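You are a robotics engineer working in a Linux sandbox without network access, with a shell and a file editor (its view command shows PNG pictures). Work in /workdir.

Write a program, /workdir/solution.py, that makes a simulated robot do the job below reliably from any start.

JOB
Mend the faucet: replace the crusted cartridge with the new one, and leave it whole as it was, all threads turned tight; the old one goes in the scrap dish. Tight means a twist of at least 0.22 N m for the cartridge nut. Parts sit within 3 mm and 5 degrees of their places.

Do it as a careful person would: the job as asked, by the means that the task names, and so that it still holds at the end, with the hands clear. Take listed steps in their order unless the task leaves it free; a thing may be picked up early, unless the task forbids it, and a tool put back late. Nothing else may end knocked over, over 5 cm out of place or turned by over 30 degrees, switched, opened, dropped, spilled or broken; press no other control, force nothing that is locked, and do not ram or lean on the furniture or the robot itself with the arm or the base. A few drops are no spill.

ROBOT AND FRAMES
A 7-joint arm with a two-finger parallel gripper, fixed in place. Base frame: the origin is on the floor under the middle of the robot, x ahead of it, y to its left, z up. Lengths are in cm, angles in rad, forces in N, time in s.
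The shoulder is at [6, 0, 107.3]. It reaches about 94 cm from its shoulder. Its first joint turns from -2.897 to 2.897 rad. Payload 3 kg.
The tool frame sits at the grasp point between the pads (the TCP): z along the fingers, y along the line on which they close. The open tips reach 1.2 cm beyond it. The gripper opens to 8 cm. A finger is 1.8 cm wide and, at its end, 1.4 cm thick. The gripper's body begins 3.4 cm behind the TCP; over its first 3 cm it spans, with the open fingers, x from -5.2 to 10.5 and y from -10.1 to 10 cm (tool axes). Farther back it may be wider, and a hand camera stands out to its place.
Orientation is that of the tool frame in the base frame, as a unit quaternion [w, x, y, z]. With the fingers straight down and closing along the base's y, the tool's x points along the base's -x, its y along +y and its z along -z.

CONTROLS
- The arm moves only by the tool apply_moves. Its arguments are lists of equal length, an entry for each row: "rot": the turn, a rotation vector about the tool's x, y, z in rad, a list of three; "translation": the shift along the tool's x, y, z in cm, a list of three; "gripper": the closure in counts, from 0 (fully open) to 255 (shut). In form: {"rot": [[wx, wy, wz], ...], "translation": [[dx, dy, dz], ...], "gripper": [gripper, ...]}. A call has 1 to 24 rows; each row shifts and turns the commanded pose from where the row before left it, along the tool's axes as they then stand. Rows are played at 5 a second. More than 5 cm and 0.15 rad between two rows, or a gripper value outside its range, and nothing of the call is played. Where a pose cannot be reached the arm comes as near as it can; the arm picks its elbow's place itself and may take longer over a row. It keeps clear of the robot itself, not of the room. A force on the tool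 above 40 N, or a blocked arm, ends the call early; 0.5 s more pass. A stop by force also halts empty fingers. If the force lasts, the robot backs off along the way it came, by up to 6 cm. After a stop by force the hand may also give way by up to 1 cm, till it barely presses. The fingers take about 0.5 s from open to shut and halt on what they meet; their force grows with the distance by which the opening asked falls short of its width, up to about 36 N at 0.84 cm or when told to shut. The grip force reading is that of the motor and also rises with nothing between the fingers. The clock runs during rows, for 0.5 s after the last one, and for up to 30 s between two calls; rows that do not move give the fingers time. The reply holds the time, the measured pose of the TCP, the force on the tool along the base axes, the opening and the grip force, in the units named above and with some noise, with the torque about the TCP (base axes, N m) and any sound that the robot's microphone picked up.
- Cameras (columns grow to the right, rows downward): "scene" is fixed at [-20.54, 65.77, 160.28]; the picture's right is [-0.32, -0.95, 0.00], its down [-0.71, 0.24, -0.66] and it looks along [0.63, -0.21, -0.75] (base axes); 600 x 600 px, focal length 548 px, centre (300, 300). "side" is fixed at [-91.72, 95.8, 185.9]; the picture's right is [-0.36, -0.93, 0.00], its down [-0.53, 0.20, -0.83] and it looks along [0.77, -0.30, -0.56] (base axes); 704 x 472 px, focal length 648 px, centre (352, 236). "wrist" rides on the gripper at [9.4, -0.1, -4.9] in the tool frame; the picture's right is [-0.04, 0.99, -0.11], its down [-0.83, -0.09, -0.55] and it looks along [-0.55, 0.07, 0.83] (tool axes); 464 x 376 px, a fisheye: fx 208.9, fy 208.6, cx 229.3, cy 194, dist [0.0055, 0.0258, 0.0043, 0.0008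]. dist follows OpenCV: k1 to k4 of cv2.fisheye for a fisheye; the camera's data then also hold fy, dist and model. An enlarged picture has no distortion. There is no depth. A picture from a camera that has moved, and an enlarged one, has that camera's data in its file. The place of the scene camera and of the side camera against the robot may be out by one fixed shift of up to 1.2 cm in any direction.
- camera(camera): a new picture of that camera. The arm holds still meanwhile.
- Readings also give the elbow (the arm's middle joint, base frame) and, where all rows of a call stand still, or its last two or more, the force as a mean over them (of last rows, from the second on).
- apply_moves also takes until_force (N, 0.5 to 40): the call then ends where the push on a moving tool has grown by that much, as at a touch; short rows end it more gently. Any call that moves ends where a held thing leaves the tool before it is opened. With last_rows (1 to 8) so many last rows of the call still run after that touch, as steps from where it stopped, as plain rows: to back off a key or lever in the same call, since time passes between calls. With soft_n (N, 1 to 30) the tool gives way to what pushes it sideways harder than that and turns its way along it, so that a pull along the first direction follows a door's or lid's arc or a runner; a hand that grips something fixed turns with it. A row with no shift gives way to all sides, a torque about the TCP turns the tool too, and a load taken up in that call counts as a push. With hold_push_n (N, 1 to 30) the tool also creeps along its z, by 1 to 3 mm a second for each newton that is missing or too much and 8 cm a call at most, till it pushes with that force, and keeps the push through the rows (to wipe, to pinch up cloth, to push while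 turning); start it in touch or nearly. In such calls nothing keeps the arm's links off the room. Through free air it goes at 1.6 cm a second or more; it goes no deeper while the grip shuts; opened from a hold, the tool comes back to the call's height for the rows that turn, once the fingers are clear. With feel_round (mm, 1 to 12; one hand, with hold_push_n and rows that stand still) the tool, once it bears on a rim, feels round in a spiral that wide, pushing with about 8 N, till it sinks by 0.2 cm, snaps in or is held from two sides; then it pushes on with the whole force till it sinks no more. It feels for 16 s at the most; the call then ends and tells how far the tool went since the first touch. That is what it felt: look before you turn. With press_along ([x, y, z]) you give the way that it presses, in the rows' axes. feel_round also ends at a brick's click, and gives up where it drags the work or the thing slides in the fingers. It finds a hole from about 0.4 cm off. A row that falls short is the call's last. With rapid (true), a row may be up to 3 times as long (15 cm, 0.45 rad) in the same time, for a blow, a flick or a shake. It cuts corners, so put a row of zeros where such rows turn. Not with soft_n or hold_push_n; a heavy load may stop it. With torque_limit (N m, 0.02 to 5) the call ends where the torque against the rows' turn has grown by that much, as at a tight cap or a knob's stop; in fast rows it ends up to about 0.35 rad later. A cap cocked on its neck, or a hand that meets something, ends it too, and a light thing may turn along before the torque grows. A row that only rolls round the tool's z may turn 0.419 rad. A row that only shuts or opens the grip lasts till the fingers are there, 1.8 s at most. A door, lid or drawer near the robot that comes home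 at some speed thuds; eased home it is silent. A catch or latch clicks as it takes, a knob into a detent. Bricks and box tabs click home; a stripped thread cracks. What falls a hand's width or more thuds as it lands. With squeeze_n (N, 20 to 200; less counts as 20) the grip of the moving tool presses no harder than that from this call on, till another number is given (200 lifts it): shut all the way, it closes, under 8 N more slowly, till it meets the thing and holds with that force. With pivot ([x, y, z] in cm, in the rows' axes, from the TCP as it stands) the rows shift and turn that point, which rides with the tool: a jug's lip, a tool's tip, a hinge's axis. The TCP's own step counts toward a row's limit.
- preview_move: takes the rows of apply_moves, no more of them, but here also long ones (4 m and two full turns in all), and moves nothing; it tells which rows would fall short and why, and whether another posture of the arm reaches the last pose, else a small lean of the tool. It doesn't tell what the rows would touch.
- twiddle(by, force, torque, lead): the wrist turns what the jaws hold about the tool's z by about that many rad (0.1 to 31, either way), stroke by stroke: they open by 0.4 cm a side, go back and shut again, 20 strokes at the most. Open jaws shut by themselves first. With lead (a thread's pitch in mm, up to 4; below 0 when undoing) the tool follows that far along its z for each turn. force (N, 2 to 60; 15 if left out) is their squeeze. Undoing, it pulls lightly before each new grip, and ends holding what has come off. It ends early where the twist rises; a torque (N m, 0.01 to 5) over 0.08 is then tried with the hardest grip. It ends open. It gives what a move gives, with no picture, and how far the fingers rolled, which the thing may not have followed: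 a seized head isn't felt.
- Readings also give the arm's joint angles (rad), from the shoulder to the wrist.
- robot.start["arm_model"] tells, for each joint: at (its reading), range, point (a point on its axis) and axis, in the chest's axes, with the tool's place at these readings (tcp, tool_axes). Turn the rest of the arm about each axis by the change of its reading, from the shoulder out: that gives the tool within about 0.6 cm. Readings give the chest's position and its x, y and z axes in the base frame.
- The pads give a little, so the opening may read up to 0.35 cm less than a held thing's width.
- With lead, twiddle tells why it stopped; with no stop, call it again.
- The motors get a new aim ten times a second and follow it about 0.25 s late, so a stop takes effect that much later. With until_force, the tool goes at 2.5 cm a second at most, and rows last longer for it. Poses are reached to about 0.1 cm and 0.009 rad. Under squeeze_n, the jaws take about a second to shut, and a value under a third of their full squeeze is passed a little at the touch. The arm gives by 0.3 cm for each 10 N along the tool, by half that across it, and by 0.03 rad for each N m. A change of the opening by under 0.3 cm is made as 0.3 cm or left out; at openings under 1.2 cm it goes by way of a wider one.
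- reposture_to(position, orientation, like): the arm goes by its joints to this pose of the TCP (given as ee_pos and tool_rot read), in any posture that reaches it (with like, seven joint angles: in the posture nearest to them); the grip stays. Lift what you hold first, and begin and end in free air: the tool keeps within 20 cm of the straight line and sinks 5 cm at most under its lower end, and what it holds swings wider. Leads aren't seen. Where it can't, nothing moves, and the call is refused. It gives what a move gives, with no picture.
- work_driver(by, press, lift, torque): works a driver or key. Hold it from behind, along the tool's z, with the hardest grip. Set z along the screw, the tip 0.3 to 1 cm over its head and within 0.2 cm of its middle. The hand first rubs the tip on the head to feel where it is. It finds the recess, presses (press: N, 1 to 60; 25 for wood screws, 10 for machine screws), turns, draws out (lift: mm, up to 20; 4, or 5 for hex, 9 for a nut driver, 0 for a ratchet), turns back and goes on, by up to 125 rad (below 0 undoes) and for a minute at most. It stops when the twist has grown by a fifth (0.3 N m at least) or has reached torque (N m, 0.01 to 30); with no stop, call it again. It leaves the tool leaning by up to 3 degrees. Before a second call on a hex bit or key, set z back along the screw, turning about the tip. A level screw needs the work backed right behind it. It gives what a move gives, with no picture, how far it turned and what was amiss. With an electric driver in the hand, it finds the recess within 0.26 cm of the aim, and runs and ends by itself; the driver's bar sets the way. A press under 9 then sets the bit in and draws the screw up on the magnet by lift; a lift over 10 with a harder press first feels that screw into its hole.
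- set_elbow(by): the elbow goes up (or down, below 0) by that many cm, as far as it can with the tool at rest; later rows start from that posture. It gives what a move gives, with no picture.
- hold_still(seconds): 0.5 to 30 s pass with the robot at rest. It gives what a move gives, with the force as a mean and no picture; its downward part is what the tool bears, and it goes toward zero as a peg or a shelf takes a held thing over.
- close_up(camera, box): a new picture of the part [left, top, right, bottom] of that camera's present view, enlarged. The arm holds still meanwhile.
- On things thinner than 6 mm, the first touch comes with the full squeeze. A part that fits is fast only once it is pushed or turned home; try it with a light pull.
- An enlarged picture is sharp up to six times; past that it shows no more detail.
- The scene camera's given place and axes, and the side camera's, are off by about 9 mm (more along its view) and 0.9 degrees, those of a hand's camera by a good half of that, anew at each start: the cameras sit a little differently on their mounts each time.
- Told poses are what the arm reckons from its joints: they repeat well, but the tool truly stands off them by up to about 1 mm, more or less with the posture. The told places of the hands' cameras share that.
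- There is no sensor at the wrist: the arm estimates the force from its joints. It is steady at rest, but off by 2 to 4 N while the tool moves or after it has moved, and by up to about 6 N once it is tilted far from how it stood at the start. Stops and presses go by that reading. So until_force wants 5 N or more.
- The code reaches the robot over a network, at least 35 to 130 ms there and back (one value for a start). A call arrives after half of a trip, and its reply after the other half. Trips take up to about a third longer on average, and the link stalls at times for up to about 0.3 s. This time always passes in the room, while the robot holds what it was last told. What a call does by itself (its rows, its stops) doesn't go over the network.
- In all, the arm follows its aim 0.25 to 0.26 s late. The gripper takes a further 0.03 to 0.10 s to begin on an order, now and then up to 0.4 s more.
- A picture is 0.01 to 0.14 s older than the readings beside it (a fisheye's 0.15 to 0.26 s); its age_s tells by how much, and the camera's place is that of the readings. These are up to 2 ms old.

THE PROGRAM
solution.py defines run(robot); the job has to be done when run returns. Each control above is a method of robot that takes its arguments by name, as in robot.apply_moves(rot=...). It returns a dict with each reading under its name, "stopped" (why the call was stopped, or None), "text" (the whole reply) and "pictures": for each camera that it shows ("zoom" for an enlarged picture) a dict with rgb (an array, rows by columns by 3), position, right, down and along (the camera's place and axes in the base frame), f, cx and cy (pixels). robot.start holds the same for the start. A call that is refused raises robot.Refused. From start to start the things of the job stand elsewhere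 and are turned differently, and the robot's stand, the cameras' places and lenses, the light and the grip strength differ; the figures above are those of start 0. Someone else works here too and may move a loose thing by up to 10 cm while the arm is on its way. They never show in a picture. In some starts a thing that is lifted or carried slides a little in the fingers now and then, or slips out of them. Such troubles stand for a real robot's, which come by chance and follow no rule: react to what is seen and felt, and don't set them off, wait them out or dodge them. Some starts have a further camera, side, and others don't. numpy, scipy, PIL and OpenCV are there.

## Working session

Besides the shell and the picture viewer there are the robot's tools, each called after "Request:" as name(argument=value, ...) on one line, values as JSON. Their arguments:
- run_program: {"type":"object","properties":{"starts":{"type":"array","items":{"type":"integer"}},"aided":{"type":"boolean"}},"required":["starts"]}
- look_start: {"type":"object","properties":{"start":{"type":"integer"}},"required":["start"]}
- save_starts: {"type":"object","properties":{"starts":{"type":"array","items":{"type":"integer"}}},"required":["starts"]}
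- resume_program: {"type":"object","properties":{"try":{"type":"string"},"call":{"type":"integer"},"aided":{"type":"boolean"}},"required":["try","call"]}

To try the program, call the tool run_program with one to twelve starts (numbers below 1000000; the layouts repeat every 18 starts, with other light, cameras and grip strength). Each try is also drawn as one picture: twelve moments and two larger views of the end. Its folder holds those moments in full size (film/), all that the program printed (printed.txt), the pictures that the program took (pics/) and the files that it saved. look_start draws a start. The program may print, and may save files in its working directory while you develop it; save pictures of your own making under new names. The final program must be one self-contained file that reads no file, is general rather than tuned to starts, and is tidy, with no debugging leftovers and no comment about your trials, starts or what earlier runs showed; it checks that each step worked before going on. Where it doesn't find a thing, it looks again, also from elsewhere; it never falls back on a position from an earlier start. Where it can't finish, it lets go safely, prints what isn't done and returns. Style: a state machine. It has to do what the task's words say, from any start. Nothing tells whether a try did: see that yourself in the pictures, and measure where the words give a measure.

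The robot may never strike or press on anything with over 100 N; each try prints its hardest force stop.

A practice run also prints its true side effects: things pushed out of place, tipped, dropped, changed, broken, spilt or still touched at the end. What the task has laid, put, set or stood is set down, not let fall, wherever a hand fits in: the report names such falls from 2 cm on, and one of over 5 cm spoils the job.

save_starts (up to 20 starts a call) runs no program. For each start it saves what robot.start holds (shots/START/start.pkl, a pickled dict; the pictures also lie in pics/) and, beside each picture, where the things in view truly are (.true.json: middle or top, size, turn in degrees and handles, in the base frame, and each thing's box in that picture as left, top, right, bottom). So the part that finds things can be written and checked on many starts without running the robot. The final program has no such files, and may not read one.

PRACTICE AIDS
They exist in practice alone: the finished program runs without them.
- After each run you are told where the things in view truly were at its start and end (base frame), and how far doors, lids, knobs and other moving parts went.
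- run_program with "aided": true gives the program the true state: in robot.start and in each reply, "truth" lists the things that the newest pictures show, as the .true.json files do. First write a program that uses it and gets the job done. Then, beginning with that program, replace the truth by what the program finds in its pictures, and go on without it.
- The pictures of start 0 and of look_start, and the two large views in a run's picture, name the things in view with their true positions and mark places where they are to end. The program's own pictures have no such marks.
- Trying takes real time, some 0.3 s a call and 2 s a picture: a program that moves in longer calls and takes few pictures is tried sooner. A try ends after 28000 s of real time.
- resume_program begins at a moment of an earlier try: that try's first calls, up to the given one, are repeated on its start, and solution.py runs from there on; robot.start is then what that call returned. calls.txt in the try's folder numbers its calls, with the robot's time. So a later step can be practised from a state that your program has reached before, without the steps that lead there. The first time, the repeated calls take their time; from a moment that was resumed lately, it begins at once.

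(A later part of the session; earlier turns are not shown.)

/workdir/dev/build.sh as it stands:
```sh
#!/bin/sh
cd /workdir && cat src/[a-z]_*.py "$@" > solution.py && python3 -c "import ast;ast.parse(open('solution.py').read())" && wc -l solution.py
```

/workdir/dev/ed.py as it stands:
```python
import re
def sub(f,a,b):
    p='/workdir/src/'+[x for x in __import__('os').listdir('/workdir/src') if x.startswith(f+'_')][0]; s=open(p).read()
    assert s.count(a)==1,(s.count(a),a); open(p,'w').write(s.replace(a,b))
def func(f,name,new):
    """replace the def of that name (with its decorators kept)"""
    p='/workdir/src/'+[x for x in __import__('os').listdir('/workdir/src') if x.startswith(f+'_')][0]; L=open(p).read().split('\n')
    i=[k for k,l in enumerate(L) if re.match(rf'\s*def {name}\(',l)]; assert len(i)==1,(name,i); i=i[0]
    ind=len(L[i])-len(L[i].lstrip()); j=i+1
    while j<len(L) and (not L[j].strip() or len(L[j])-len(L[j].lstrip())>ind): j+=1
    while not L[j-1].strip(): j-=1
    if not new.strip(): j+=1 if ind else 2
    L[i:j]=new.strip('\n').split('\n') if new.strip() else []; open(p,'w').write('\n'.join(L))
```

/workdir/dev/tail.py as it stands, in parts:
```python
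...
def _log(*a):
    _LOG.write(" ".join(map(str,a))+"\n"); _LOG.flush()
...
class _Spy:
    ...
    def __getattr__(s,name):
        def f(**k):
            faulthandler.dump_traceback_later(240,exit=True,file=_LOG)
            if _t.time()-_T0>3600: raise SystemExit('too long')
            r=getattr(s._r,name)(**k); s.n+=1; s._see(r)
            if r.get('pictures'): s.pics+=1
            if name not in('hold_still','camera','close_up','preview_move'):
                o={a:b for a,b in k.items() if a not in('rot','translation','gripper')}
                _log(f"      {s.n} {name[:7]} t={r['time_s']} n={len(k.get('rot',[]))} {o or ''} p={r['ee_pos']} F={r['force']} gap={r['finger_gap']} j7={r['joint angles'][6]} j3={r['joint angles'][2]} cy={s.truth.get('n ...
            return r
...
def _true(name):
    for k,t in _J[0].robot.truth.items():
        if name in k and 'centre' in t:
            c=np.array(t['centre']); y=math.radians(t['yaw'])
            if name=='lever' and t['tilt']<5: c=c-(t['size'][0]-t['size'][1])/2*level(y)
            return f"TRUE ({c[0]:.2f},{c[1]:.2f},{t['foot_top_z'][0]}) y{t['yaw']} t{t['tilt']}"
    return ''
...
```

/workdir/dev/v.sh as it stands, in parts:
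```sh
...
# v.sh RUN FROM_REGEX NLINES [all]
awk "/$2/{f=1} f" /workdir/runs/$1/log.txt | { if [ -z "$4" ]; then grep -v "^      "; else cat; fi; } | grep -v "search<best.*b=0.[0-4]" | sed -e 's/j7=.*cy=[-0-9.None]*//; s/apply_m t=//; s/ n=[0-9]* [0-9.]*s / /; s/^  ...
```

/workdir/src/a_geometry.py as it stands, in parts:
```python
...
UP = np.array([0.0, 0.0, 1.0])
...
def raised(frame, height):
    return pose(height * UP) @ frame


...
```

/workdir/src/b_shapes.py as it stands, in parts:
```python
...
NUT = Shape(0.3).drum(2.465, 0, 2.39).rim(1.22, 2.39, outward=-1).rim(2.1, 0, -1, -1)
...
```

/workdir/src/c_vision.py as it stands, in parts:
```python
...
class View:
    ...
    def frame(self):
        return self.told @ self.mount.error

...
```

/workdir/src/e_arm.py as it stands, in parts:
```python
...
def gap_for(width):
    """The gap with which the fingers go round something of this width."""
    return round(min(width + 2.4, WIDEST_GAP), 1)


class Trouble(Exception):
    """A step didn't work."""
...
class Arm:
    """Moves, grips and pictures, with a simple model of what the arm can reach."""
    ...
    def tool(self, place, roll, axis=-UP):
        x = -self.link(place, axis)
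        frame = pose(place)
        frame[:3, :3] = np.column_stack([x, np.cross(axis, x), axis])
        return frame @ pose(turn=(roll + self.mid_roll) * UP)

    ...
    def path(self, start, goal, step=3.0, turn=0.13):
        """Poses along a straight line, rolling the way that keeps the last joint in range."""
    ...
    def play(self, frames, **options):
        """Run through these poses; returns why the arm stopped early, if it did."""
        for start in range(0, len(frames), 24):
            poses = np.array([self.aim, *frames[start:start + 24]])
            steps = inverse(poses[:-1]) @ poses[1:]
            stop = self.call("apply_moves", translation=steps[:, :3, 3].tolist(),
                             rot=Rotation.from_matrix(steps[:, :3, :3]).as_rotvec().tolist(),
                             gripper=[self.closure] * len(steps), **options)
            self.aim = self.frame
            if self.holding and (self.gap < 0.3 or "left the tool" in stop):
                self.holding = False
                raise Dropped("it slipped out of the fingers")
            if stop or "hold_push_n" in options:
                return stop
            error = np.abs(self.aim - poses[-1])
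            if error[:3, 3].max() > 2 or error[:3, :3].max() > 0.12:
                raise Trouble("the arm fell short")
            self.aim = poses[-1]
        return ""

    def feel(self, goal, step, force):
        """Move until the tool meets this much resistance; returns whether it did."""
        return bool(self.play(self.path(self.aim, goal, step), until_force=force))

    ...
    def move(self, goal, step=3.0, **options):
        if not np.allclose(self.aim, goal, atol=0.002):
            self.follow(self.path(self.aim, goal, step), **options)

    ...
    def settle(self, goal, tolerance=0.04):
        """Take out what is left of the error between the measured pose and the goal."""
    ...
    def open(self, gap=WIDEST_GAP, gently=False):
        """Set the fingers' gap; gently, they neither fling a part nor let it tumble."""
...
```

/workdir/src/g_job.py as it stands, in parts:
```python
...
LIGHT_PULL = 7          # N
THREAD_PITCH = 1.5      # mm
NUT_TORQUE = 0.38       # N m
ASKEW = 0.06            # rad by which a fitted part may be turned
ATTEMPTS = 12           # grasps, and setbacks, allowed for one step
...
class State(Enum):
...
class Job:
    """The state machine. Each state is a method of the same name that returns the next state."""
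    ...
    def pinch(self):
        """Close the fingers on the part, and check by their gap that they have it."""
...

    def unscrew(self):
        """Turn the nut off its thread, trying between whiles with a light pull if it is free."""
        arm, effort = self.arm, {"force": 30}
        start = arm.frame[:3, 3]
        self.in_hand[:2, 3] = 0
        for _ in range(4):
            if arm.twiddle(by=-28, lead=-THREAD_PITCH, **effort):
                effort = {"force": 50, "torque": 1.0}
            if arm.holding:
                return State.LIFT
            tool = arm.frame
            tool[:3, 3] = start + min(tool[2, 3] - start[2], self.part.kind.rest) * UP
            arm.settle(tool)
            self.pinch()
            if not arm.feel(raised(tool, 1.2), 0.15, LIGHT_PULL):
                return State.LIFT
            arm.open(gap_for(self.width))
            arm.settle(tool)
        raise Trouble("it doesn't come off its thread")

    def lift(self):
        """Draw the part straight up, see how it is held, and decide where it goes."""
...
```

Request:
run_program(starts=[164,165,166,167,168,169,170,171,172,173,175,176], aided=true)

```text
start 164: the program ran to its end; ended at 592 s after 286 calls; force stops 0; side effects: none; picture: runs/057_start164/film.png
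truly, at the start (base frame, cm): new cartridge middle [17.5, 71.1, 77.7], turned 33.0 degrees; faucet shroud middle [48.3, 56.5, 82.5], turned -47.0 degrees; faucet lever middle [50.7, 53.9, 85.7], turned -47.0 degrees; faucet scrap top [71.0, 30.5, 74.8], turned -8.0 degrees
truly, at the end (base frame, cm): new cartridge middle [48.2, 56.4, 83.0], turned -46.0 degrees; faucet shroud middle [48.3, 56.5, 82.5], turned -49.0 degrees; faucet lever middle [50.7, 53.9, 85.7], turned -47.0 degrees; crusted cartridge middle [71.2, 30.6, 78.0], turned -10.0 degrees; faucet scrap top [71.0, 30.5, 74.8], turned -8.0 degrees; leaflet middle [59.4, 74.2, 86.7], turned -55.0 degrees; scrap dish middle [71.0, 30.5, 75.8], turned -8.0 degrees
The faucet is mended.
calls 286 pics 47 real 495

start 165: the program ran to its end; ended at 642 s after 318 calls; force stops 0; side effects: none; picture: runs/057_start165/film.png
truly, at the start (base frame, cm): new cartridge middle [18.2, 78.4, 77.6], turned -160.0 degrees; faucet shroud middle [30.4, 71.5, 82.4], turned -41.0 degrees; faucet lever middle [33.0, 69.2, 85.6], turned -41.0 degrees; faucet scrap top [46.6, 47.6, 74.8], turned -25.0 degrees; scrap dish middle [46.6, 47.6, 75.8], turned -25.0 degrees
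truly, at the end (base frame, cm): new cartridge middle [30.2, 71.5, 82.9], turned -41.0 degrees; faucet shroud middle [30.4, 71.5, 82.4], turned -41.0 degrees; faucet lever middle [33.0, 69.3, 85.6], turned -41.0 degrees; crusted cartridge middle [46.7, 47.7, 78.0], turned 10.0 degrees; faucet scrap top [46.6, 47.6, 74.8], turned -25.0 degrees; leaflet middle [60.5, 86.7, 88.2], turned -56.0 degrees; scrap dish middle [46.6, 47.6, 75.8], turned -25.0 degrees
The faucet is mended.
calls 318 pics 47 real 546

start 166: the program ran to its end; ended at 635 s after 295 calls; force stops 0; side effects: none; picture: runs/057_start166/film.png
truly, at the start (base frame, cm): new cartridge middle [9.5, 64.8, 76.5], turned 90.0 degrees; faucet shroud middle [20.8, 52.5, 81.3], turned -36.0 degrees; faucet lever middle [23.6, 50.5, 84.5], turned -36.0 degrees; faucet scrap top [33.2, 29.5, 73.7], turned -47.0 degrees
truly, at the end (base frame, cm): new cartridge middle [20.7, 52.5, 81.8], turned -36.0 degrees; faucet shroud middle [20.8, 52.5, 81.3], turned -37.0 degrees; faucet lever middle [23.6, 50.5, 84.5], turned -35.0 degrees; crusted cartridge middle [33.3, 29.5, 76.9], turned 10.0 degrees; faucet scrap top [33.2, 29.5, 73.7], turned -47.0 degrees; leaflet middle [41.5, 63.3, 86.6], turned -19.0 degrees; scrap dish middle [33.2, 29.5, 74.7], turned -47.0 degrees
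The faucet is mended.
calls 295 pics 47 real 537

start 167: the program ran to its end; ended at 939 s after 379 calls; force stops 2, the hardest at 55 N; side effects: none; picture: runs/057_start167/film.png
truly, at the start (base frame, cm): new cartridge middle [14.8, 79.1, 77.9], turned -84.0 degrees; faucet shroud middle [37.1, 64.0, 82.8], turned -51.0 degrees; faucet lever middle [39.4, 61.2, 86.1], turned -51.0 degrees; faucet scrap top [50.2, 39.8, 74.9], turned 0.0 degrees
truly, at the end (base frame, cm): new cartridge middle [37.0, 63.9, 83.3], turned -51.0 degrees; faucet shroud middle [37.1, 64.0, 82.8], turned -52.0 degrees; faucet lever middle [39.4, 61.2, 86.1], turned -51.0 degrees; crusted cartridge middle [50.3, 40.0, 78.3], turned -10.0 degrees; faucet scrap top [50.2, 39.8, 74.9], turned 0.0 degrees; leaflet middle [61.6, 67.5, 88.6], turned -44.0 degrees; scrap dish middle [50.2, 39.8, 76.0], turned 0.0 degrees
unscrew (cartridge nut): the hand has wandered off the thread's axis
insert (lever): it slipped out of the fingers
The faucet is mended.
calls 379 pics 56 real 728

start 168: the program ran to its end; ended at 608 s after 286 calls; force stops 0; side effects: none; picture: runs/057_start168/film.png
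truly, at the start (base frame, cm): new cartridge middle [14.6, 71.7, 77.5], turned 7.0 degrees; faucet shroud middle [26.6, 61.0, 82.4], turned -37.0 degrees; faucet lever middle [29.4, 58.8, 85.7], turned -37.0 degrees; faucet scrap top [39.8, 35.2, 74.6], turned -49.0 degrees; scrap dish middle [39.8, 35.2, 75.7], turned -49.0 degrees
truly, at the end (base frame, cm): new cartridge middle [26.5, 60.9, 82.9], turned -37.0 degrees; faucet shroud middle [26.6, 61.0, 82.4], turned -41.0 degrees; faucet lever middle [29.4, 58.9, 85.7], turned -37.0 degrees; crusted cartridge middle [39.6, 35.0, 77.9], turned 10.0 degrees; faucet scrap top [39.8, 35.2, 74.6], turned -49.0 degrees; leaflet middle [41.5, 77.3, 87.3], turned -39.0 degrees; scrap dish middle [39.8, 35.2, 75.7], turned -49.0 degrees
The faucet is mended.
calls 286 pics 47 real 498

start 169: the program ran to its end; ended at 678 s after 304 calls; force stops 0; side effects: none; picture: runs/057_start169/film.png
truly, at the start (base frame, cm): new cartridge middle [10.5, 51.1, 76.6], turned 115.0 degrees; faucet shroud middle [26.0, 54.0, 81.4], turned -49.0 degrees; faucet lever middle [28.3, 51.4, 84.6], turned -49.0 degrees; faucet scrap top [45.2, 33.5, 73.8], turned -93.0 degrees; scrap dish middle [45.2, 33.5, 74.9], turned -93.0 degrees; leaflet middle [38.1, 76.4, 86.4], turned -55.0 degrees
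truly, at the end (base frame, cm): new cartridge middle [25.9, 53.9, 81.9], turned -48.0 degrees; faucet shroud middle [26.0, 54.0, 81.4], turned -46.0 degrees; faucet lever middle [28.3, 51.4, 84.6], turned -49.0 degrees; crusted cartridge middle [45.3, 33.6, 77.0], turned -10.0 degrees; faucet scrap top [45.2, 33.5, 73.8], turned -93.0 degrees; leaflet middle [38.1, 76.4, 86.4], turned -55.0 degrees; scrap dish middle [45.2, 33.5, 74.9], turned -93.0 degrees
The faucet is mended.
calls 304 pics 47 real 570

start 170: the program ran to its end; ended at 610 s after 291 calls; force stops 1, the hardest at 42 N; side effects: none; picture: runs/057_start170/film.png
truly, at the start (base frame, cm): new cartridge middle [5.2, 69.3, 76.4], turned 158.0 degrees; faucet shroud middle [37.3, 60.7, 81.1], turned -2.0 degrees; faucet lever middle [40.8, 60.6, 84.4], turned -2.0 degrees; faucet scrap top [63.6, 49.1, 73.6], turned 4.0 degrees
truly, at the end (base frame, cm): new cartridge middle [37.3, 60.6, 81.7], turned -2.0 degrees; faucet shroud middle [37.3, 60.7, 81.1], turned 0.0 degrees; faucet lever middle [40.8, 60.6, 84.4], turned -1.0 degrees; crusted cartridge middle [63.3, 49.1, 76.8], turned -10.0 degrees; faucet scrap top [63.6, 49.1, 73.6], turned 4.0 degrees; leaflet middle [40.5, 81.0, 86.7], turned -1.0 degrees; scrap dish middle [63.6, 49.1, 74.6], turned 4.0 degrees
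The faucet is mended.
calls 291 pics 47 real 529

start 171: the program ran to its end; ended at 1045 s after 570 calls; force stops 0; side effects: none; picture: runs/057_start171/film.png
truly, at the start (base frame, cm): new cartridge middle [24.9, 79.1, 77.5], turned -1.0 degrees; faucet shroud middle [34.7, 62.3, 82.5], turned -41.0 degrees; faucet lever middle [37.4, 59.9, 85.8], turned -41.0 degrees; faucet scrap top [63.8, 50.0, 74.5], turned -72.0 degrees
truly, at the end (base frame, cm): new cartridge middle [34.6, 62.2, 83.0], turned -41.0 degrees; faucet shroud middle [34.7, 62.3, 82.5], turned -46.0 degrees; faucet lever middle [37.4, 59.9, 85.8], turned -42.0 degrees; crusted cartridge middle [64.0, 50.2, 77.9], turned -10.0 degrees; faucet scrap top [63.8, 50.0, 74.5], turned -72.0 degrees; leaflet middle [48.9, 91.2, 88.1], turned -37.0 degrees; scrap dish middle [63.8, 50.0, 75.6], turned -72.0 degrees
insert (new cartridge): it slipped out of the fingers
seek (new cartridge): the arm met something on its way
release (new cartridge): it is not where it was
insert (lever): it slipped out of the fingers
release (lever): it is not where it was
press (lever): the arm fell short
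lift (lever): the arm fell short
The faucet is mended.
calls 570 pics 100 real 794

start 172: the program ran to its end; ended at 591 s after 287 calls; force stops 0; side effects: none; picture: runs/057_start172/film.png
truly, at the start (base frame, cm): new cartridge middle [34.4, 43.1, 76.3], turned -30.0 degrees; faucet shroud middle [38.5, 50.8, 81.0], turned -49.0 degrees; faucet lever middle [40.7, 48.2, 84.2], turned -49.0 degrees; faucet scrap top [55.0, 17.7, 73.5], turned -30.0 degrees; scrap dish middle [55.0, 17.7, 74.6], turned -30.0 degrees
truly, at the end (base frame, cm): new cartridge middle [38.4, 50.7, 81.6], turned -49.0 degrees; faucet shroud middle [38.5, 50.8, 81.0], turned -48.0 degrees; faucet lever middle [40.7, 48.2, 84.2], turned -49.0 degrees; crusted cartridge middle [55.0, 17.8, 76.7], turned -30.0 degrees; faucet scrap top [55.0, 17.7, 73.5], turned -30.0 degrees; leaflet middle [63.9, 73.8, 86.3], turned -54.0 degrees
The faucet is mended.
calls 287 pics 47 real 492

start 173: the program ran to its end; ended at 854 s after 397 calls; force stops 1, the hardest at 40 N; side effects: none; picture: runs/057_start173/film.png
truly, at the start (base frame, cm): new cartridge middle [44.5, 75.4, 78.0], turned 2.0 degrees; faucet shroud middle [61.6, 36.8, 82.7], turned -76.0 degrees; faucet lever middle [62.4, 33.4, 85.9], turned -76.0 degrees; faucet scrap top [57.8, 6.1, 75.3], turned -57.0 degrees
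truly, at the end (base frame, cm): new cartridge middle [61.5, 36.8, 83.2], turned -75.0 degrees; faucet shroud middle [61.6, 36.8, 82.7], turned -79.0 degrees; faucet lever middle [62.4, 33.4, 85.9], turned -76.0 degrees; crusted cartridge middle [58.0, 6.2, 78.4], turned -30.0 degrees; faucet scrap top [57.8, 6.1, 75.3], turned -57.0 degrees; leaflet middle [98.0, 39.6, 87.4], turned -72.0 degrees; scrap dish middle [57.8, 6.1, 76.4], turned -57.0 degrees
park (cartridge nut): it slipped out of the fingers
lift (new cartridge): it slipped out of the fingers
The faucet is mended.
calls 397 pics 63 real 678

start 175: the program ran to its end; ended at 674 s after 302 calls; force stops 0; side effects: none; picture: runs/057_start175/film.png
truly, at the start (base frame, cm): new cartridge middle [4.2, 51.7, 77.0], turned 100.0 degrees; faucet shroud middle [16.6, 59.7, 81.9], turned -32.0 degrees; faucet lever middle [19.6, 57.8, 85.2], turned -32.0 degrees; faucet scrap top [26.9, 39.5, 74.2], turned -46.0 degrees; scrap dish middle [26.9, 39.5, 75.2], turned -46.0 degrees
truly, at the end (base frame, cm): new cartridge middle [16.5, 59.6, 82.4], turned -31.0 degrees; faucet shroud middle [16.6, 59.7, 81.9], turned -33.0 degrees; faucet lever middle [19.6, 57.8, 85.2], turned -32.0 degrees; crusted cartridge middle [26.9, 39.6, 77.4], turned 10.0 degrees; faucet scrap top [26.9, 39.5, 74.2], turned -46.0 degrees; leaflet middle [34.8, 71.9, 87.4], turned -26.0 degrees; scrap dish middle [26.9, 39.5, 75.2], turned -46.0 degrees
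The faucet is mended.
calls 302 pics 47 real 546

start 176: the program ran to its end; ended at 871 s after 435 calls; force stops 0; side effects: none; picture: runs/057_start176/film.png
truly, at the start (base frame, cm): new cartridge middle [59.1, 72.5, 77.4], turned -70.0 degrees; faucet shroud middle [58.1, 33.6, 82.2], turned -82.0 degrees; faucet lever middle [58.6, 30.0, 85.6], turned -82.0 degrees; faucet scrap top [57.1, 7.2, 74.4], turned -106.0 degrees
truly, at the end (base frame, cm): new cartridge middle [58.0, 33.5, 82.8], turned -83.0 degrees; faucet shroud middle [58.1, 33.6, 82.2], turned -82.0 degrees; faucet lever middle [58.6, 30.0, 85.6], turned -83.0 degrees; crusted cartridge middle [57.1, 7.4, 77.7], turned -30.0 degrees; faucet scrap top [57.1, 7.2, 74.4], turned -106.0 degrees; leaflet middle [85.5, 45.3, 87.6], turned -69.0 degrees; scrap dish middle [57.1, 7.2, 75.5], turned -106.0 degrees
approach (new cartridge): it is not where it was
grip (new cartridge): the fingers didn't close on it
lift (cartridge nut): it slipped out of the fingers
The faucet is mended.
calls 435 pics 72 real 700
```

```bash
cd /workdir && F() { sed -e 's/cy=[-0-9.None]*//; s/apply_m t=//; s/^ *//; s/cartridge/c/; s/until_force/uf/' | cut -c1-$1; }; echo == 167; awk '/^GRIP.*nut/{c++} c==1' runs/057_start167/log.txt | head -14 | F 215; grep -E "passed its limit" runs/057_start167/log.txt | F 215;  for r in 170 173; do echo == $r; grep -B2 -A1 -E "passed its limit" runs/057_start$r/log.txt | F 200; done; echo == 171; grep -B5 -A3 -E "met something|fell short" runs/057_start171/log.txt | F 190
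```

```text
== 167
GRIP n=94 c nut (37.02,64.03,81.82) y-50.4 t0.1 TRUE (37.10,64.00,81.7) y-51.0 t0
95 156.9 n=5  p=[37.08, 63.99, 83.82] F=[-0.5, 2.7, -0.1] gap=5.38 j7=-0.291 j3=-0.042    
96 158.5 n=3 {'squeeze_n': 28} p=[37.01, 64.01, 83.83] F=[0.5, 1.1, 0.5] gap=4.85 j7=-0.293 j3=-0.04    
UNSCREW n=96 c nut (37.02,64.03,81.82) y-50.4 t0.1 TRUE (37.10,64.00,81.7) y-51.0 t0
97 twiddle t=227.1 n=0 {'by': -28, 'lead': -1.5, 'force': 30} p=[37.07, 64.09, 84.35] F=[1.5, -0.9, -1.3] gap=7.39 j7=-3.386 j3=0.775   -16.057 
98 227.9 n=1 {'uf': 12} p=[37.07, 63.96, 84.36] F=[1.3, 0.9, -0.9] gap=7.39 j7=-3.386 j3=0.775    
99 228.8 n=1 {'uf': 12} p=[36.92, 64.07, 84.33] F=[1.8, -0.2, -0.9] gap=7.39 j7=-3.384 j3=0.775    
100 229.6 n=1 {'uf': 12} p=[37.08, 63.95, 84.37] F=[1.9, -0.6, -1.3] gap=7.39 j7=-3.377 j3=0.773    
101 231.2 n=5  p=[37.07, 63.96, 84.37] F=[1.9, -0.5, -1.3] gap=5.38 j7=-3.377 j3=0.775    
102 232.6 n=3 {'squeeze_n': 28} p=[37.1, 63.96, 84.37] F=[2.2, -0.4, -0.8] gap=4.79 j7=-3.377 j3=0.775    
103 234.1 n=9 {'uf': 7} p=[37.1, 63.96, 84.37] F=[2.0, -0.8, -1.1] gap=4.79 j7=-3.377 j3=0.773    stopped in row 4: the force on the tool changed by as much as was aske
104 235.3 n=2  p=[37.1, 63.96, 84.37] F=[2.0, -0.5, -1.1] gap=7.39 j7=-3.377 j3=0.773    
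105 236.1 n=1 {'uf': 12} p=[36.97, 63.98, 84.36] F=[2.2, -0.8, -0.6] gap=7.39 j7=-3.384 j3=0.775    
106 set_elb t=237.4 n=0 {'by': 20} p=[36.92, 64.09, 84.34] F=[1.5, 1.0, -2.0] gap=7.39 j7=-3.533 j3=0.461    
116 twiddle t=334.3 n=0 {'by': -28, 'lead': -1.5, 'force': 50, 'torque': 1.0} p=[40.37, 63.84, 84.9] F=[6.1, -3.1, -1.4] gap=0.0 j7=-1.829 j3=0.482   -4.52 the force on the tool passed its limit at 55 N (the reading
371 927.7 n=20 {'uf': 29} p=[37.02, 64.06, 86.89] F=[-1.0, -4.1, 5.3] gap=4.03 j7=-0.85 j3=-0.115  snap  stopped in row 13: the force on the tool passed its limit at 41 N (the
== 170
182 380.9 n=4 {'hold_push_n': 12, 'feel_round': 4} p=[37.51, 60.88, 84.38] F=[-8.9, -2.8, 7.6] gap=0.78 j7=0.948 j3=-0.342    
PRESS n=182 new c (37.33,60.83,78.59) y-2.2 t0.0 TRUE (37.40,60.60,78.4) y-2.0 t2
183 384.2 n=19 {'uf': 27} p=[37.53, 60.88, 84.34] F=[0.1, -1.8, 2.1] gap=0.81 j7=0.951 j3=-0.34    stopped in row 14: the force on the tool passed its limit at 42 N (the
RELEASE n=183 new c (37.33,60.83,78.59) y-2.2 t0.0 TRUE (37.40,60.60,78.4) y-2.0 t2
== 173
GRIP n=240 new c (41.57,64.25,74.78) y9.3 t0.1 TRUE (41.60,64.20,74.9) y9.0 t0
241 533.5 n=5  p=[41.64, 64.25, 80.48] F=[1.0, 0.0, -0.6] gap=1.3 j7=-0.602 j3=0.141    
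242 534.3 n=3 {'squeeze_n': 30} p=[41.65, 64.25, 80.51] F=[2.3, 0.3, 1.2] gap=0.79 j7=-0.602 j3=0.141    stopped in row 1: the force on the tool passed its limit at 40 N (the 
LIFT n=242 new c (41.57,64.25,74.78) y9.3 t0.1 TRUE (41.70,64.10,74.9) y10.0 t1
== 171
INSERT n=195 new c (4.61,74.78,74.16) y49.8 t0.0 TRUE (4.80,74.60,76.1) y50.0 t0
196 367.5 n=2  p=[4.57, 74.79, 84.12] F=[-0.9, 0.9, -2.6] gap=0.08 j7=-0.738 j3=0.236    
!! Dropped('it slipped out of the fingers')
SEEK n=196 new c (4.60,74.76,77.95) y49.8 t0.0 TRUE (3.40,72.90,74.1) y49.0 t35
197 367.9 n=7  p=[4.55, 74.79, 84.14] F=[-1.2, -0.3, -3.4] gap=0.08 j7=-0.738 j3=0.236    stopped in row 1: the held thing left the tool; the commanded pose is 
!! Trouble('the arm met something on its way')
SEEK n=197 new c (4.60,74.76,77.95) y49.8 t0.0 TRUE (1.70,70.40,73.7) y-40.0 t90
198 369.9 n=7  p=[4.51, 74.73, 89.12] F=[0.3, -0.3, -1.6] gap=0.08 j7=-0.742 j3=0.253    
199 371.3 n=4  p=[4.56, 74.79, 100.12] F=[-0.4, -1.0, -1.2] gap=0.08 j7=-0.757 j3=0.284    
--
543 999.6 n=1 {'uf': 12} p=[34.67, 62.32, 89.15] F=[-0.8, 2.7, -2.1] gap=4.08 j7=1.67 j3=-0.216    
544 1002.6 n=20 {'uf': 6} p=[34.7, 62.36, 87.47] F=[2.0, 1.5, -3.1] gap=4.08 j7=1.667 j3=-0.209    stopped in row 12: the force on the tool changed by as much as was ask
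PRESS n=544 lever (34.69,62.35,84.55) y-41.1 t0.0 TRUE (34.61,62.33,85.1) y-41.0 t0
545 1006.2 n=15 {'uf': 20} p=[34.71, 62.38, 86.84] F=[-2.6, -4.9, 14.9] gap=4.08 j7=1.663 j3=-0.206    
546 1010.7 n=20 {'uf': 29} p=[34.64, 62.38, 86.16] F=[-7.4, -13.0, 34.4] gap=4.13 j7=1.656 j3=-0.197  snap  
!! Trouble('the arm fell short')
LIFT n=546 lever (34.69,62.35,84.55) y-41.1 t0.0 TRUE (34.61,62.33,84.5) y-41.0 t0
547 1013.5 n=11  p=[34.64, 62.38, 86.16] F=[-1.6, -2.3, 7.4] gap=4.13 j7=1.656 j3=-0.197    
548 1014.9 n=4  p=[34.66, 62.33, 87.28] F=[0.8, 1.9, -11.7] gap=4.13 j7=1.665 j3=-0.202  pop  
!! Trouble('the arm fell short')
LIFT n=548 lever (34.63,62.40,83.96) y-41.2 t0.4 TRUE (34.71,62.33,85.6) y-41.0 t0
549 1017.6 n=11  p=[34.79, 62.31, 89.37] F=[1.2, 1.6, -2.4] gap=4.13 j7=1.672 j3=-0.208    
550 1018.6 n=2  p=[34.77, 62.31, 90.12] F=[0.1, 0.9, -2.6] gap=4.13 j7=1.676 j3=-0.209    
```

```bash
cd /workdir && F() { sed -e 's/apply_m t=//; s/^ *//; s/cartridge/c/; s/until_force/uf/' | cut -c1-$1; }; awk '/^      106 /{c=1} c' runs/057_start167/log.txt | grep -v "search<best" | head -16 | F 215;  awk '/^      117 /{c=1} c' runs/057_start167/log.txt | grep -E "^[A-Z]|twiddle" | head -10 | F 220; echo; grep -h twiddle runs/05[37]_*/log.txt | grep "'by': -" | sed -E 's/.*force.: ([0-9]+).*gap=([0-9.]+) j7=([-0-9.]+) j3=([-0-9.]+) cy=[-0-9.None]* +(.*)/f\1 g\2 j7 \3 j3 \4 \5/' | cut -c1-70
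```

```text
106 set_elb t=237.4 n=0 {'by': 20} p=[36.92, 64.09, 84.34] F=[1.5, 1.0, -2.0] gap=7.39 j7=-3.533 j3=0.461 cy=-84.0   
107 twiddle t=302.3 n=0 {'by': -28, 'lead': -1.5, 'force': 30} p=[37.04, 64.11, 84.63] F=[1.5, -0.5, -1.0] gap=7.26 j7=-0.431 j3=0.178 cy=-84.0  -7.243 it turns too hard, or the strokes slip, at about 1.03 N m
108 303.1 n=1 {'uf': 12} p=[37.04, 63.99, 84.43] F=[1.9, 0.0, -0.5] gap=7.26 j7=-0.431 j3=0.176 cy=-84.0   
109 304.8 n=5  p=[37.03, 63.99, 84.43] F=[1.9, 0.0, -0.6] gap=5.45 j7=-0.431 j3=0.176 cy=-84.0   
110 306.2 n=3 {'squeeze_n': 28} p=[37.06, 63.99, 84.43] F=[1.9, 0.0, -0.3] gap=4.88 j7=-0.431 j3=0.176 cy=-84.0   
111 307.6 n=9 {'uf': 7} p=[37.06, 63.99, 84.43] F=[1.8, -0.4, -0.3] gap=4.88 j7=-0.431 j3=0.178 cy=-84.0   stopped in row 4: the force on the tool changed by as much as was aske
112 308.8 n=2  p=[37.06, 63.99, 84.44] F=[1.7, -0.2, -0.3] gap=7.39 j7=-0.431 j3=0.178 cy=-84.0   
113 309.7 n=1 {'uf': 12} p=[36.89, 64.02, 84.41] F=[1.7, -0.2, 0.2] gap=7.39 j7=-0.429 j3=0.178 cy=-84.0   
114 310.5 n=1 {'uf': 12} p=[37.09, 64.02, 84.45] F=[0.6, -1.7, -0.1] gap=7.39 j7=-0.431 j3=0.178 cy=-84.0   
115 311.3 n=1 {'uf': 12} p=[36.94, 64.04, 84.43] F=[1.3, -0.8, -0.2] gap=7.39 j7=-0.429 j3=0.178 cy=-84.0   
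116 twiddle t=334.3 n=0 {'by': -28, 'lead': -1.5, 'force': 50, 'torque': 1.0} p=[40.37, 63.84, 84.9] F=[6.1, -3.1, -1.4] gap=0.0 j7=-1.829 j3=0.482 cy=-84.0  -4.52 the force on the tool passed its limit at 55 N (the
!! Trouble("the hand has wandered off the thread's axis")
SEEK n=116 c nut (37.02,64.03,81.82) y-50.4 t0.1 TRUE (37.10,64.00,82.2) y106.0 t0
117 336.3 n=7  p=[40.14, 63.95, 89.9] F=[1.9, -0.8, -3.5] gap=0.0 j7=-1.84 j3=0.511 cy=-84.0   
118 337.7 n=4  p=[40.11, 63.87, 100.58] F=[1.3, -1.1, -3.0] gap=0.0 j7=-1.878 j3=0.56 cy=-84.0   
119 339.6 n=2  p=[40.13, 63.87, 100.56] F=[1.3, -0.6, -1.9] gap=7.99 j7=-1.876 j3=0.56 cy=-84.0   
VERIFY n=132 c nut (36.97,64.05,82.25) y-50.4 t0.2 TRUE (37.10,64.00,82.2) y106.0 t0
APPROACH n=132 c nut (36.97,64.05,82.25) y-50.4 t0.2 TRUE (37.10,64.00,82.2) y106.0 t0
GRIP n=141 c nut (37.00,64.02,82.34) y-50.4 t0.4 TRUE (37.10,64.00,82.2) y106.0 t0
UNSCREW n=143 c nut (37.00,64.02,82.34) y-50.4 t0.4 TRUE (37.10,64.00,82.2) y106.0 t0
144 twiddle t=455.0 n=0 {'by': -28, 'lead': -1.5, 'force': 30} p=[36.99, 64.14, 84.85] F=[1.6, -0.5, -2.2] gap=7.39 j7=-1.255 j3=0.389 cy=-84.0  -11.327 
LIFT n=150 c nut (37.00,64.02,82.34) y-50.4 t0.4 TRUE (37.00,63.90,83.4) y133.0 t0
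PARK n=154 c nut (36.97,64.05,87.36) y-2.8 t0.6 TRUE (37.00,64.00,87.2) y133.0 t0
RELEASE n=162 c nut (64.61,39.15,74.62) y-69.8 t0.2 TRUE (64.60,39.10,74.5) y66.0 t0
VERIFY n=168 c nut (64.55,39.23,74.62) y-69.8 t0.2 TRUE (64.60,39.10,74.5) y66.0 t0
NEXT_STEP n=168 crusted c (37.01,64.05,80.14) y-50.4 t0.0 TRUE (37.00,63.90,80.0) y-51.0 t0

f30 g7.25 j7 -3.482 j3 0.747 -16.232 
f30 g4.87 j7 -3.646 j3 0.747 -6.301 it has come off its thread and is 
f30 g6.95 j7 -3.33 j3 0.834 -16.057 
f30 g4.53 j7 -3.463 j3 0.592 -3.142 it has come off its thread and is 
f30 g5.0 j7 -3.362 j3 0.934 -16.232 it has come off its thread and is 
f30 g7.41 j7 -3.362 j3 0.955 -15.9 
f30 g4.74 j7 -3.4 j3 0.925 -13.09 it has come off its thread and is st
f30 g4.68 j7 -3.444 j3 0.906 -16.232 it has come off its thread and is
f30 g7.47 j7 -3.602 j3 0.843 -16.406 
f30 g4.97 j7 -2.889 j3 0.654 -5.411 it has come off its thread and is 
f30 g4.77 j7 -3.29 j3 0.75 -15.882 it has come off its thread and is s
f30 g7.13 j7 -3.356 j3 0.703 -15.882 
f30 g7.02 j7 -1.176 j3 0.26 -8.133 
f30 g4.63 j7 -3.423 j3 1.014 -16.232 it has come off its thread and is
f30 g7.41 j7 -3.211 j3 0.731 -15.882 
f30 g7.23 j7 -0.401 j3 0.204 -10.542 it turns too hard, or the strokes
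f30 g7.34 j7 -3.384 j3 0.887 -16.232 
f30 g4.85 j7 -3.526 j3 0.649 -3.142 it has come off its thread and is 
f30 g7.1 j7 -3.293 j3 0.908 -16.232 
f30 g4.62 j7 -3.423 j3 0.764 -6.283 it has come off its thread and is 
f30 g4.76 j7 -3.299 j3 0.73 -15.882 it has come off its thread and is 
f30 g7.01 j7 -3.341 j3 0.681 -15.882 
f30 g4.62 j7 -3.321 j3 0.309 -2.967 it has come off its thread and is 
f30 g4.64 j7 -3.4 j3 1.012 -16.232 it has come off its thread and is s
f30 g7.39 j7 -3.386 j3 0.775 -16.057 
f30 g7.26 j7 -0.431 j3 0.178 -7.243 it turns too hard, or the strokes 
f50 g0.0 j7 -1.829 j3 0.482 -4.52 the force on the tool passed its lim
f30 g7.39 j7 -1.255 j3 0.389 -11.327 
f30 g7.34 j7 -3.374 j3 0.873 -16.232 
f30 g4.86 j7 -3.508 j3 0.639 -3.142 it has come off its thread and is 
f30 g7.13 j7 -3.297 j3 0.941 -16.232 
f30 g4.62 j7 -3.466 j3 0.707 -6.283 it has come off its thread and is 
f30 g4.59 j7 -3.328 j3 0.812 -16.057 it has come off its thread and is
f30 g5.0 j7 -3.339 j3 0.777 -12.915 it has come off its thread and is 
f30 g4.71 j7 -3.374 j3 0.88 -13.09 it has come off its thread and is s
f30 g6.91 j7 -3.328 j3 0.688 -15.882 
f30 g4.51 j7 -3.426 j3 0.504 -6.283 it has come off its thread and is 
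f30 g7.01 j7 1.023 j3 -0.161 -9.495 
f30 g7.26 j7 -3.262 j3 0.923 -16.057 
f30 g4.74 j7 -3.395 j3 0.724 -6.283 it has come off its thread and is 
f30 g7.25 j7 -3.484 j3 0.789 -16.232 
f30 g4.88 j7 -2.744 j3 0.576 -5.411 it has come off its thread and is 
```

```bash
cd /workdir && rm -rf dev/src_v2 && cp -r src dev/src_v2 && cat > /tmp/e.py <<'E'
exec(open('/workdir/dev/ed.py').read())
func('g','unscrew','''
    def unscrew(self):
        """Turn the nut stroke by stroke, drawing on it lightly, until it comes off its thread."""
        part, arm = self.part, self.arm
        start = arm.frame[:3, 3]
        self.in_hand[:2, 3] = 0
        lead = 0.1 * THREAD_PITCH * STROKE / (2 * math.pi)
        for stroke in range(1, 13):
            turned = arm.tool(arm.frame[:3, 3] + (lead + 0.12) * UP, -STROKE / 2)
            if arm.play(arm.path(arm.aim, turned), torque_limit=BINDING):
                raise Trouble("it binds on its thread")
            if not arm.feel(raised(arm.aim, 1.2), 0.15, LIGHT_PULL):
                return State.LIFT
            arm.open(gap_for(self.width))
            risen = min(stroke * lead, part.kind.rest - part.over_seat)
            wound_up = arm.tool(start + risen * UP, STROKE / 2)
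            arm.move(wound_up)
            arm.settle(wound_up, tolerance=0.07)
            self.pinch()
        raise Trouble("it doesn't come off its thread")
''')
sub('g','''NUT_TORQUE = 0.38       # N m
''','''STROKE = 3.0            # rad by which the wrist undoes the nut at one go
NUT_TORQUE = 0.38       # N m
BINDING = 1.4           # N m at which undoing is broken off
''')
sub('e','''            if error[:3, 3].max() > 2 or error[:3, :3].max() > 0.12:
''','''            give = 0.05 * np.linalg.norm(self.reading["force"])
            if error[:3, 3].max() > 2 + give or error[:3, :3].max() > 0.12:
''')
E
python3 /tmp/e.py; sed -i "s/F={r\['force'\]} gap/F={r['force']} Mz={r['moment'][2]} gap/; s/ cy={s.truth.get('new cartridge',{}).get('yaw')}/ cy={s.truth.get('new cartridge',{}).get('yaw')}/" dev/tail.py
cat > dev/x7.py <<'E'

# ======== stop once the nut is off ========
_ns=Job.next_step
Job.next_step=lambda j: State.WITHDRAW if len(j.steps)==5 else _ns(j)
_pl=Arm.play
def _play(a,frames,**o):
    r=_pl(a,frames,**o)
    if 'torque_limit' in o:
        a.robot.camera(camera='wrist'); _log('   NUT',_true('nut'),_true('crusted'))
    return r
Arm.play=_play
E
dev/build.sh dev/tail.py dev/x7.py
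```

```text
2023 solution.py
```

Request:
run_program(starts=[167,149,169,143,145,162], aided=true)

```text
start 167: the program ran to its end; ended at 321 s after 175 calls; force stops 0; side effects: none; picture: runs/058_start167/film.png
truly, at the start (base frame, cm): new cartridge middle [14.8, 79.1, 77.9], turned -84.0 degrees; faucet shroud middle [37.1, 64.0, 82.8], turned -51.0 degrees; faucet lever middle [39.4, 61.2, 86.1], turned -51.0 degrees; faucet scrap top [50.2, 39.8, 74.9], turned 0.0 degrees
truly, at the end (base frame, cm): new cartridge middle [14.8, 79.1, 77.9], turned -84.0 degrees; cartridge nut middle [64.6, 39.0, 75.7], turned 5.0 degrees; faucet shroud middle [34.7, 46.5, 76.3], turned -51.0 degrees; faucet lever middle [21.4, 65.9, 75.9], turned -60.0 degrees; crusted cartridge middle [37.0, 63.9, 83.4], turned -51.0 degrees; faucet scrap top [50.2, 39.8, 74.9], turned 0.0 degrees; scrap dish middle [50.2, 39.8, 76.0], turned 0.0 degrees; leaflet middle [61.6, 67.5, 88.6], turned -44.0 degrees
calls 175 pics 29 real 267

start 149: the program ran to its end; ended at 310 s after 165 calls; force stops 0; side effects: none; picture: runs/058_start149/film.png
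truly, at the start (base frame, cm): new cartridge middle [14.8, 79.1, 77.9], turned -84.0 degrees; faucet shroud middle [37.1, 64.0, 82.8], turned -51.0 degrees; faucet lever middle [39.4, 61.2, 86.1], turned -51.0 degrees; faucet scrap top [50.2, 39.8, 74.9], turned 0.0 degrees; scrap dish middle [50.2, 39.8, 76.0], turned 0.0 degrees
truly, at the end (base frame, cm): new cartridge middle [14.8, 79.1, 77.9], turned -84.0 degrees; cartridge nut middle [64.7, 39.2, 75.7], turned 74.0 degrees; faucet shroud middle [29.6, 51.6, 76.3], turned -31.0 degrees; faucet lever middle [21.5, 63.4, 75.9], turned -60.0 degrees; crusted cartridge middle [37.0, 63.9, 83.3], turned -51.0 degrees; faucet scrap top [50.2, 39.8, 74.9], turned 0.0 degrees; scrap dish middle [50.2, 39.8, 76.0], turned 0.0 degrees; leaflet middle [61.6, 67.5, 88.6], turned -44.0 degrees
calls 165 pics 29 real 255

start 169: the program ran to its end; ended at 310 s after 170 calls; force stops 0; side effects: none; picture: runs/058_start169/film.png
truly, at the start (base frame, cm): new cartridge middle [10.5, 51.1, 76.6], turned 115.0 degrees; faucet shroud middle [26.0, 54.0, 81.4], turned -49.0 degrees; faucet lever middle [28.3, 51.4, 84.6], turned -49.0 degrees; faucet scrap top [45.2, 33.5, 73.8], turned -93.0 degrees; scrap dish middle [45.2, 33.5, 74.9], turned -93.0 degrees; leaflet middle [38.1, 76.4, 86.4], turned -55.0 degrees
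truly, at the end (base frame, cm): new cartridge middle [10.5, 51.1, 76.6], turned 115.0 degrees; cartridge nut middle [1.0, 66.5, 74.6], turned 130.0 degrees; faucet shroud middle [13.5, 69.1, 75.1], turned -10.0 degrees; faucet lever middle [56.5, 45.6, 74.7], turned -81.0 degrees; crusted cartridge middle [25.8, 53.9, 81.9], turned -49.0 degrees; faucet scrap top [45.2, 33.5, 73.8], turned -93.0 degrees; leaflet middle [38.1, 76.4, 86.4], turned -55.0 degrees
calls 170 pics 29 real 245

start 143: the program ran to its end; ended at 271 s after 149 calls; force stops 0; side effects: none; picture: runs/058_start143/film.png
truly, at the start (base frame, cm): new cartridge middle [10.7, 56.3, 76.7], turned 69.0 degrees; faucet shroud middle [26.0, 54.0, 81.5], turned -44.0 degrees; faucet lever middle [28.5, 51.6, 84.8], turned -44.0 degrees; faucet scrap top [39.0, 24.3, 73.8], turned -69.0 degrees
truly, at the end (base frame, cm): new cartridge middle [10.7, 56.3, 76.7], turned 69.0 degrees; cartridge nut middle [63.5, 41.6, 74.6], turned 158.0 degrees; faucet shroud middle [53.5, 36.6, 75.2], turned -51.0 degrees; faucet lever middle [11.0, 66.8, 74.8], turned -40.0 degrees; crusted cartridge middle [25.9, 53.9, 82.1], turned -44.0 degrees; faucet scrap top [39.0, 24.3, 73.8], turned -69.0 degrees; leaflet middle [43.3, 67.2, 86.2], turned -31.0 degrees; scrap dish middle [39.0, 24.3, 74.9], turned -69.0 degrees
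calls 149 pics 26 real 218

start 145: the program ran to its end; ended at 282 s after 160 calls; force stops 0; side effects: none; picture: runs/058_start145/film.png
truly, at the start (base frame, cm): new cartridge middle [45.3, 21.9, 77.1], turned -180.0 degrees; faucet shroud middle [57.5, 9.1, 82.0], turned -97.0 degrees; faucet lever middle [57.0, 5.5, 85.4], turned -97.0 degrees; faucet scrap top [45.3, -12.7, 74.1], turned -76.0 degrees; scrap dish middle [45.3, -12.7, 75.1], turned -76.0 degrees
truly, at the end (base frame, cm): new cartridge middle [45.3, 21.9, 77.1], turned -180.0 degrees; cartridge nut middle [57.4, 44.2, 74.9], turned -90.0 degrees; faucet shroud middle [64.9, -20.5, 75.5], turned -100.0 degrees; faucet lever middle [61.9, 28.1, 75.1], turned -100.0 degrees; crusted cartridge middle [57.3, 9.1, 82.6], turned -97.0 degrees; faucet scrap top [45.3, -12.7, 74.1], turned -76.0 degrees
calls 160 pics 28 real 241

start 162: the program ran to its end; ended at 264 s after 148 calls; force stops 0; side effects: none; picture: runs/058_start162/film.png
truly, at the start (base frame, cm): new cartridge middle [33.4, 69.1, 77.1], turned -175.0 degrees; faucet shroud middle [36.0, 55.2, 81.9], turned -43.0 degrees; faucet lever middle [38.6, 52.8, 85.2], turned -43.0 degrees; faucet scrap top [41.8, 30.5, 74.2], turned -30.0 degrees; scrap dish middle [41.8, 30.5, 75.2], turned -30.0 degrees
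truly, at the end (base frame, cm): new cartridge middle [33.4, 69.1, 77.1], turned -175.0 degrees; cartridge nut middle [5.9, 70.0, 75.0], turned -112.0 degrees; faucet shroud middle [63.5, 40.2, 75.6], turned -40.0 degrees; faucet lever middle [20.3, 64.5, 75.2], turned -59.0 degrees; faucet scrap top [41.8, 30.5, 74.2], turned -30.0 degrees; leaflet middle [43.9, 81.0, 87.2], turned -47.0 degrees
calls 148 pics 26 real 206
```

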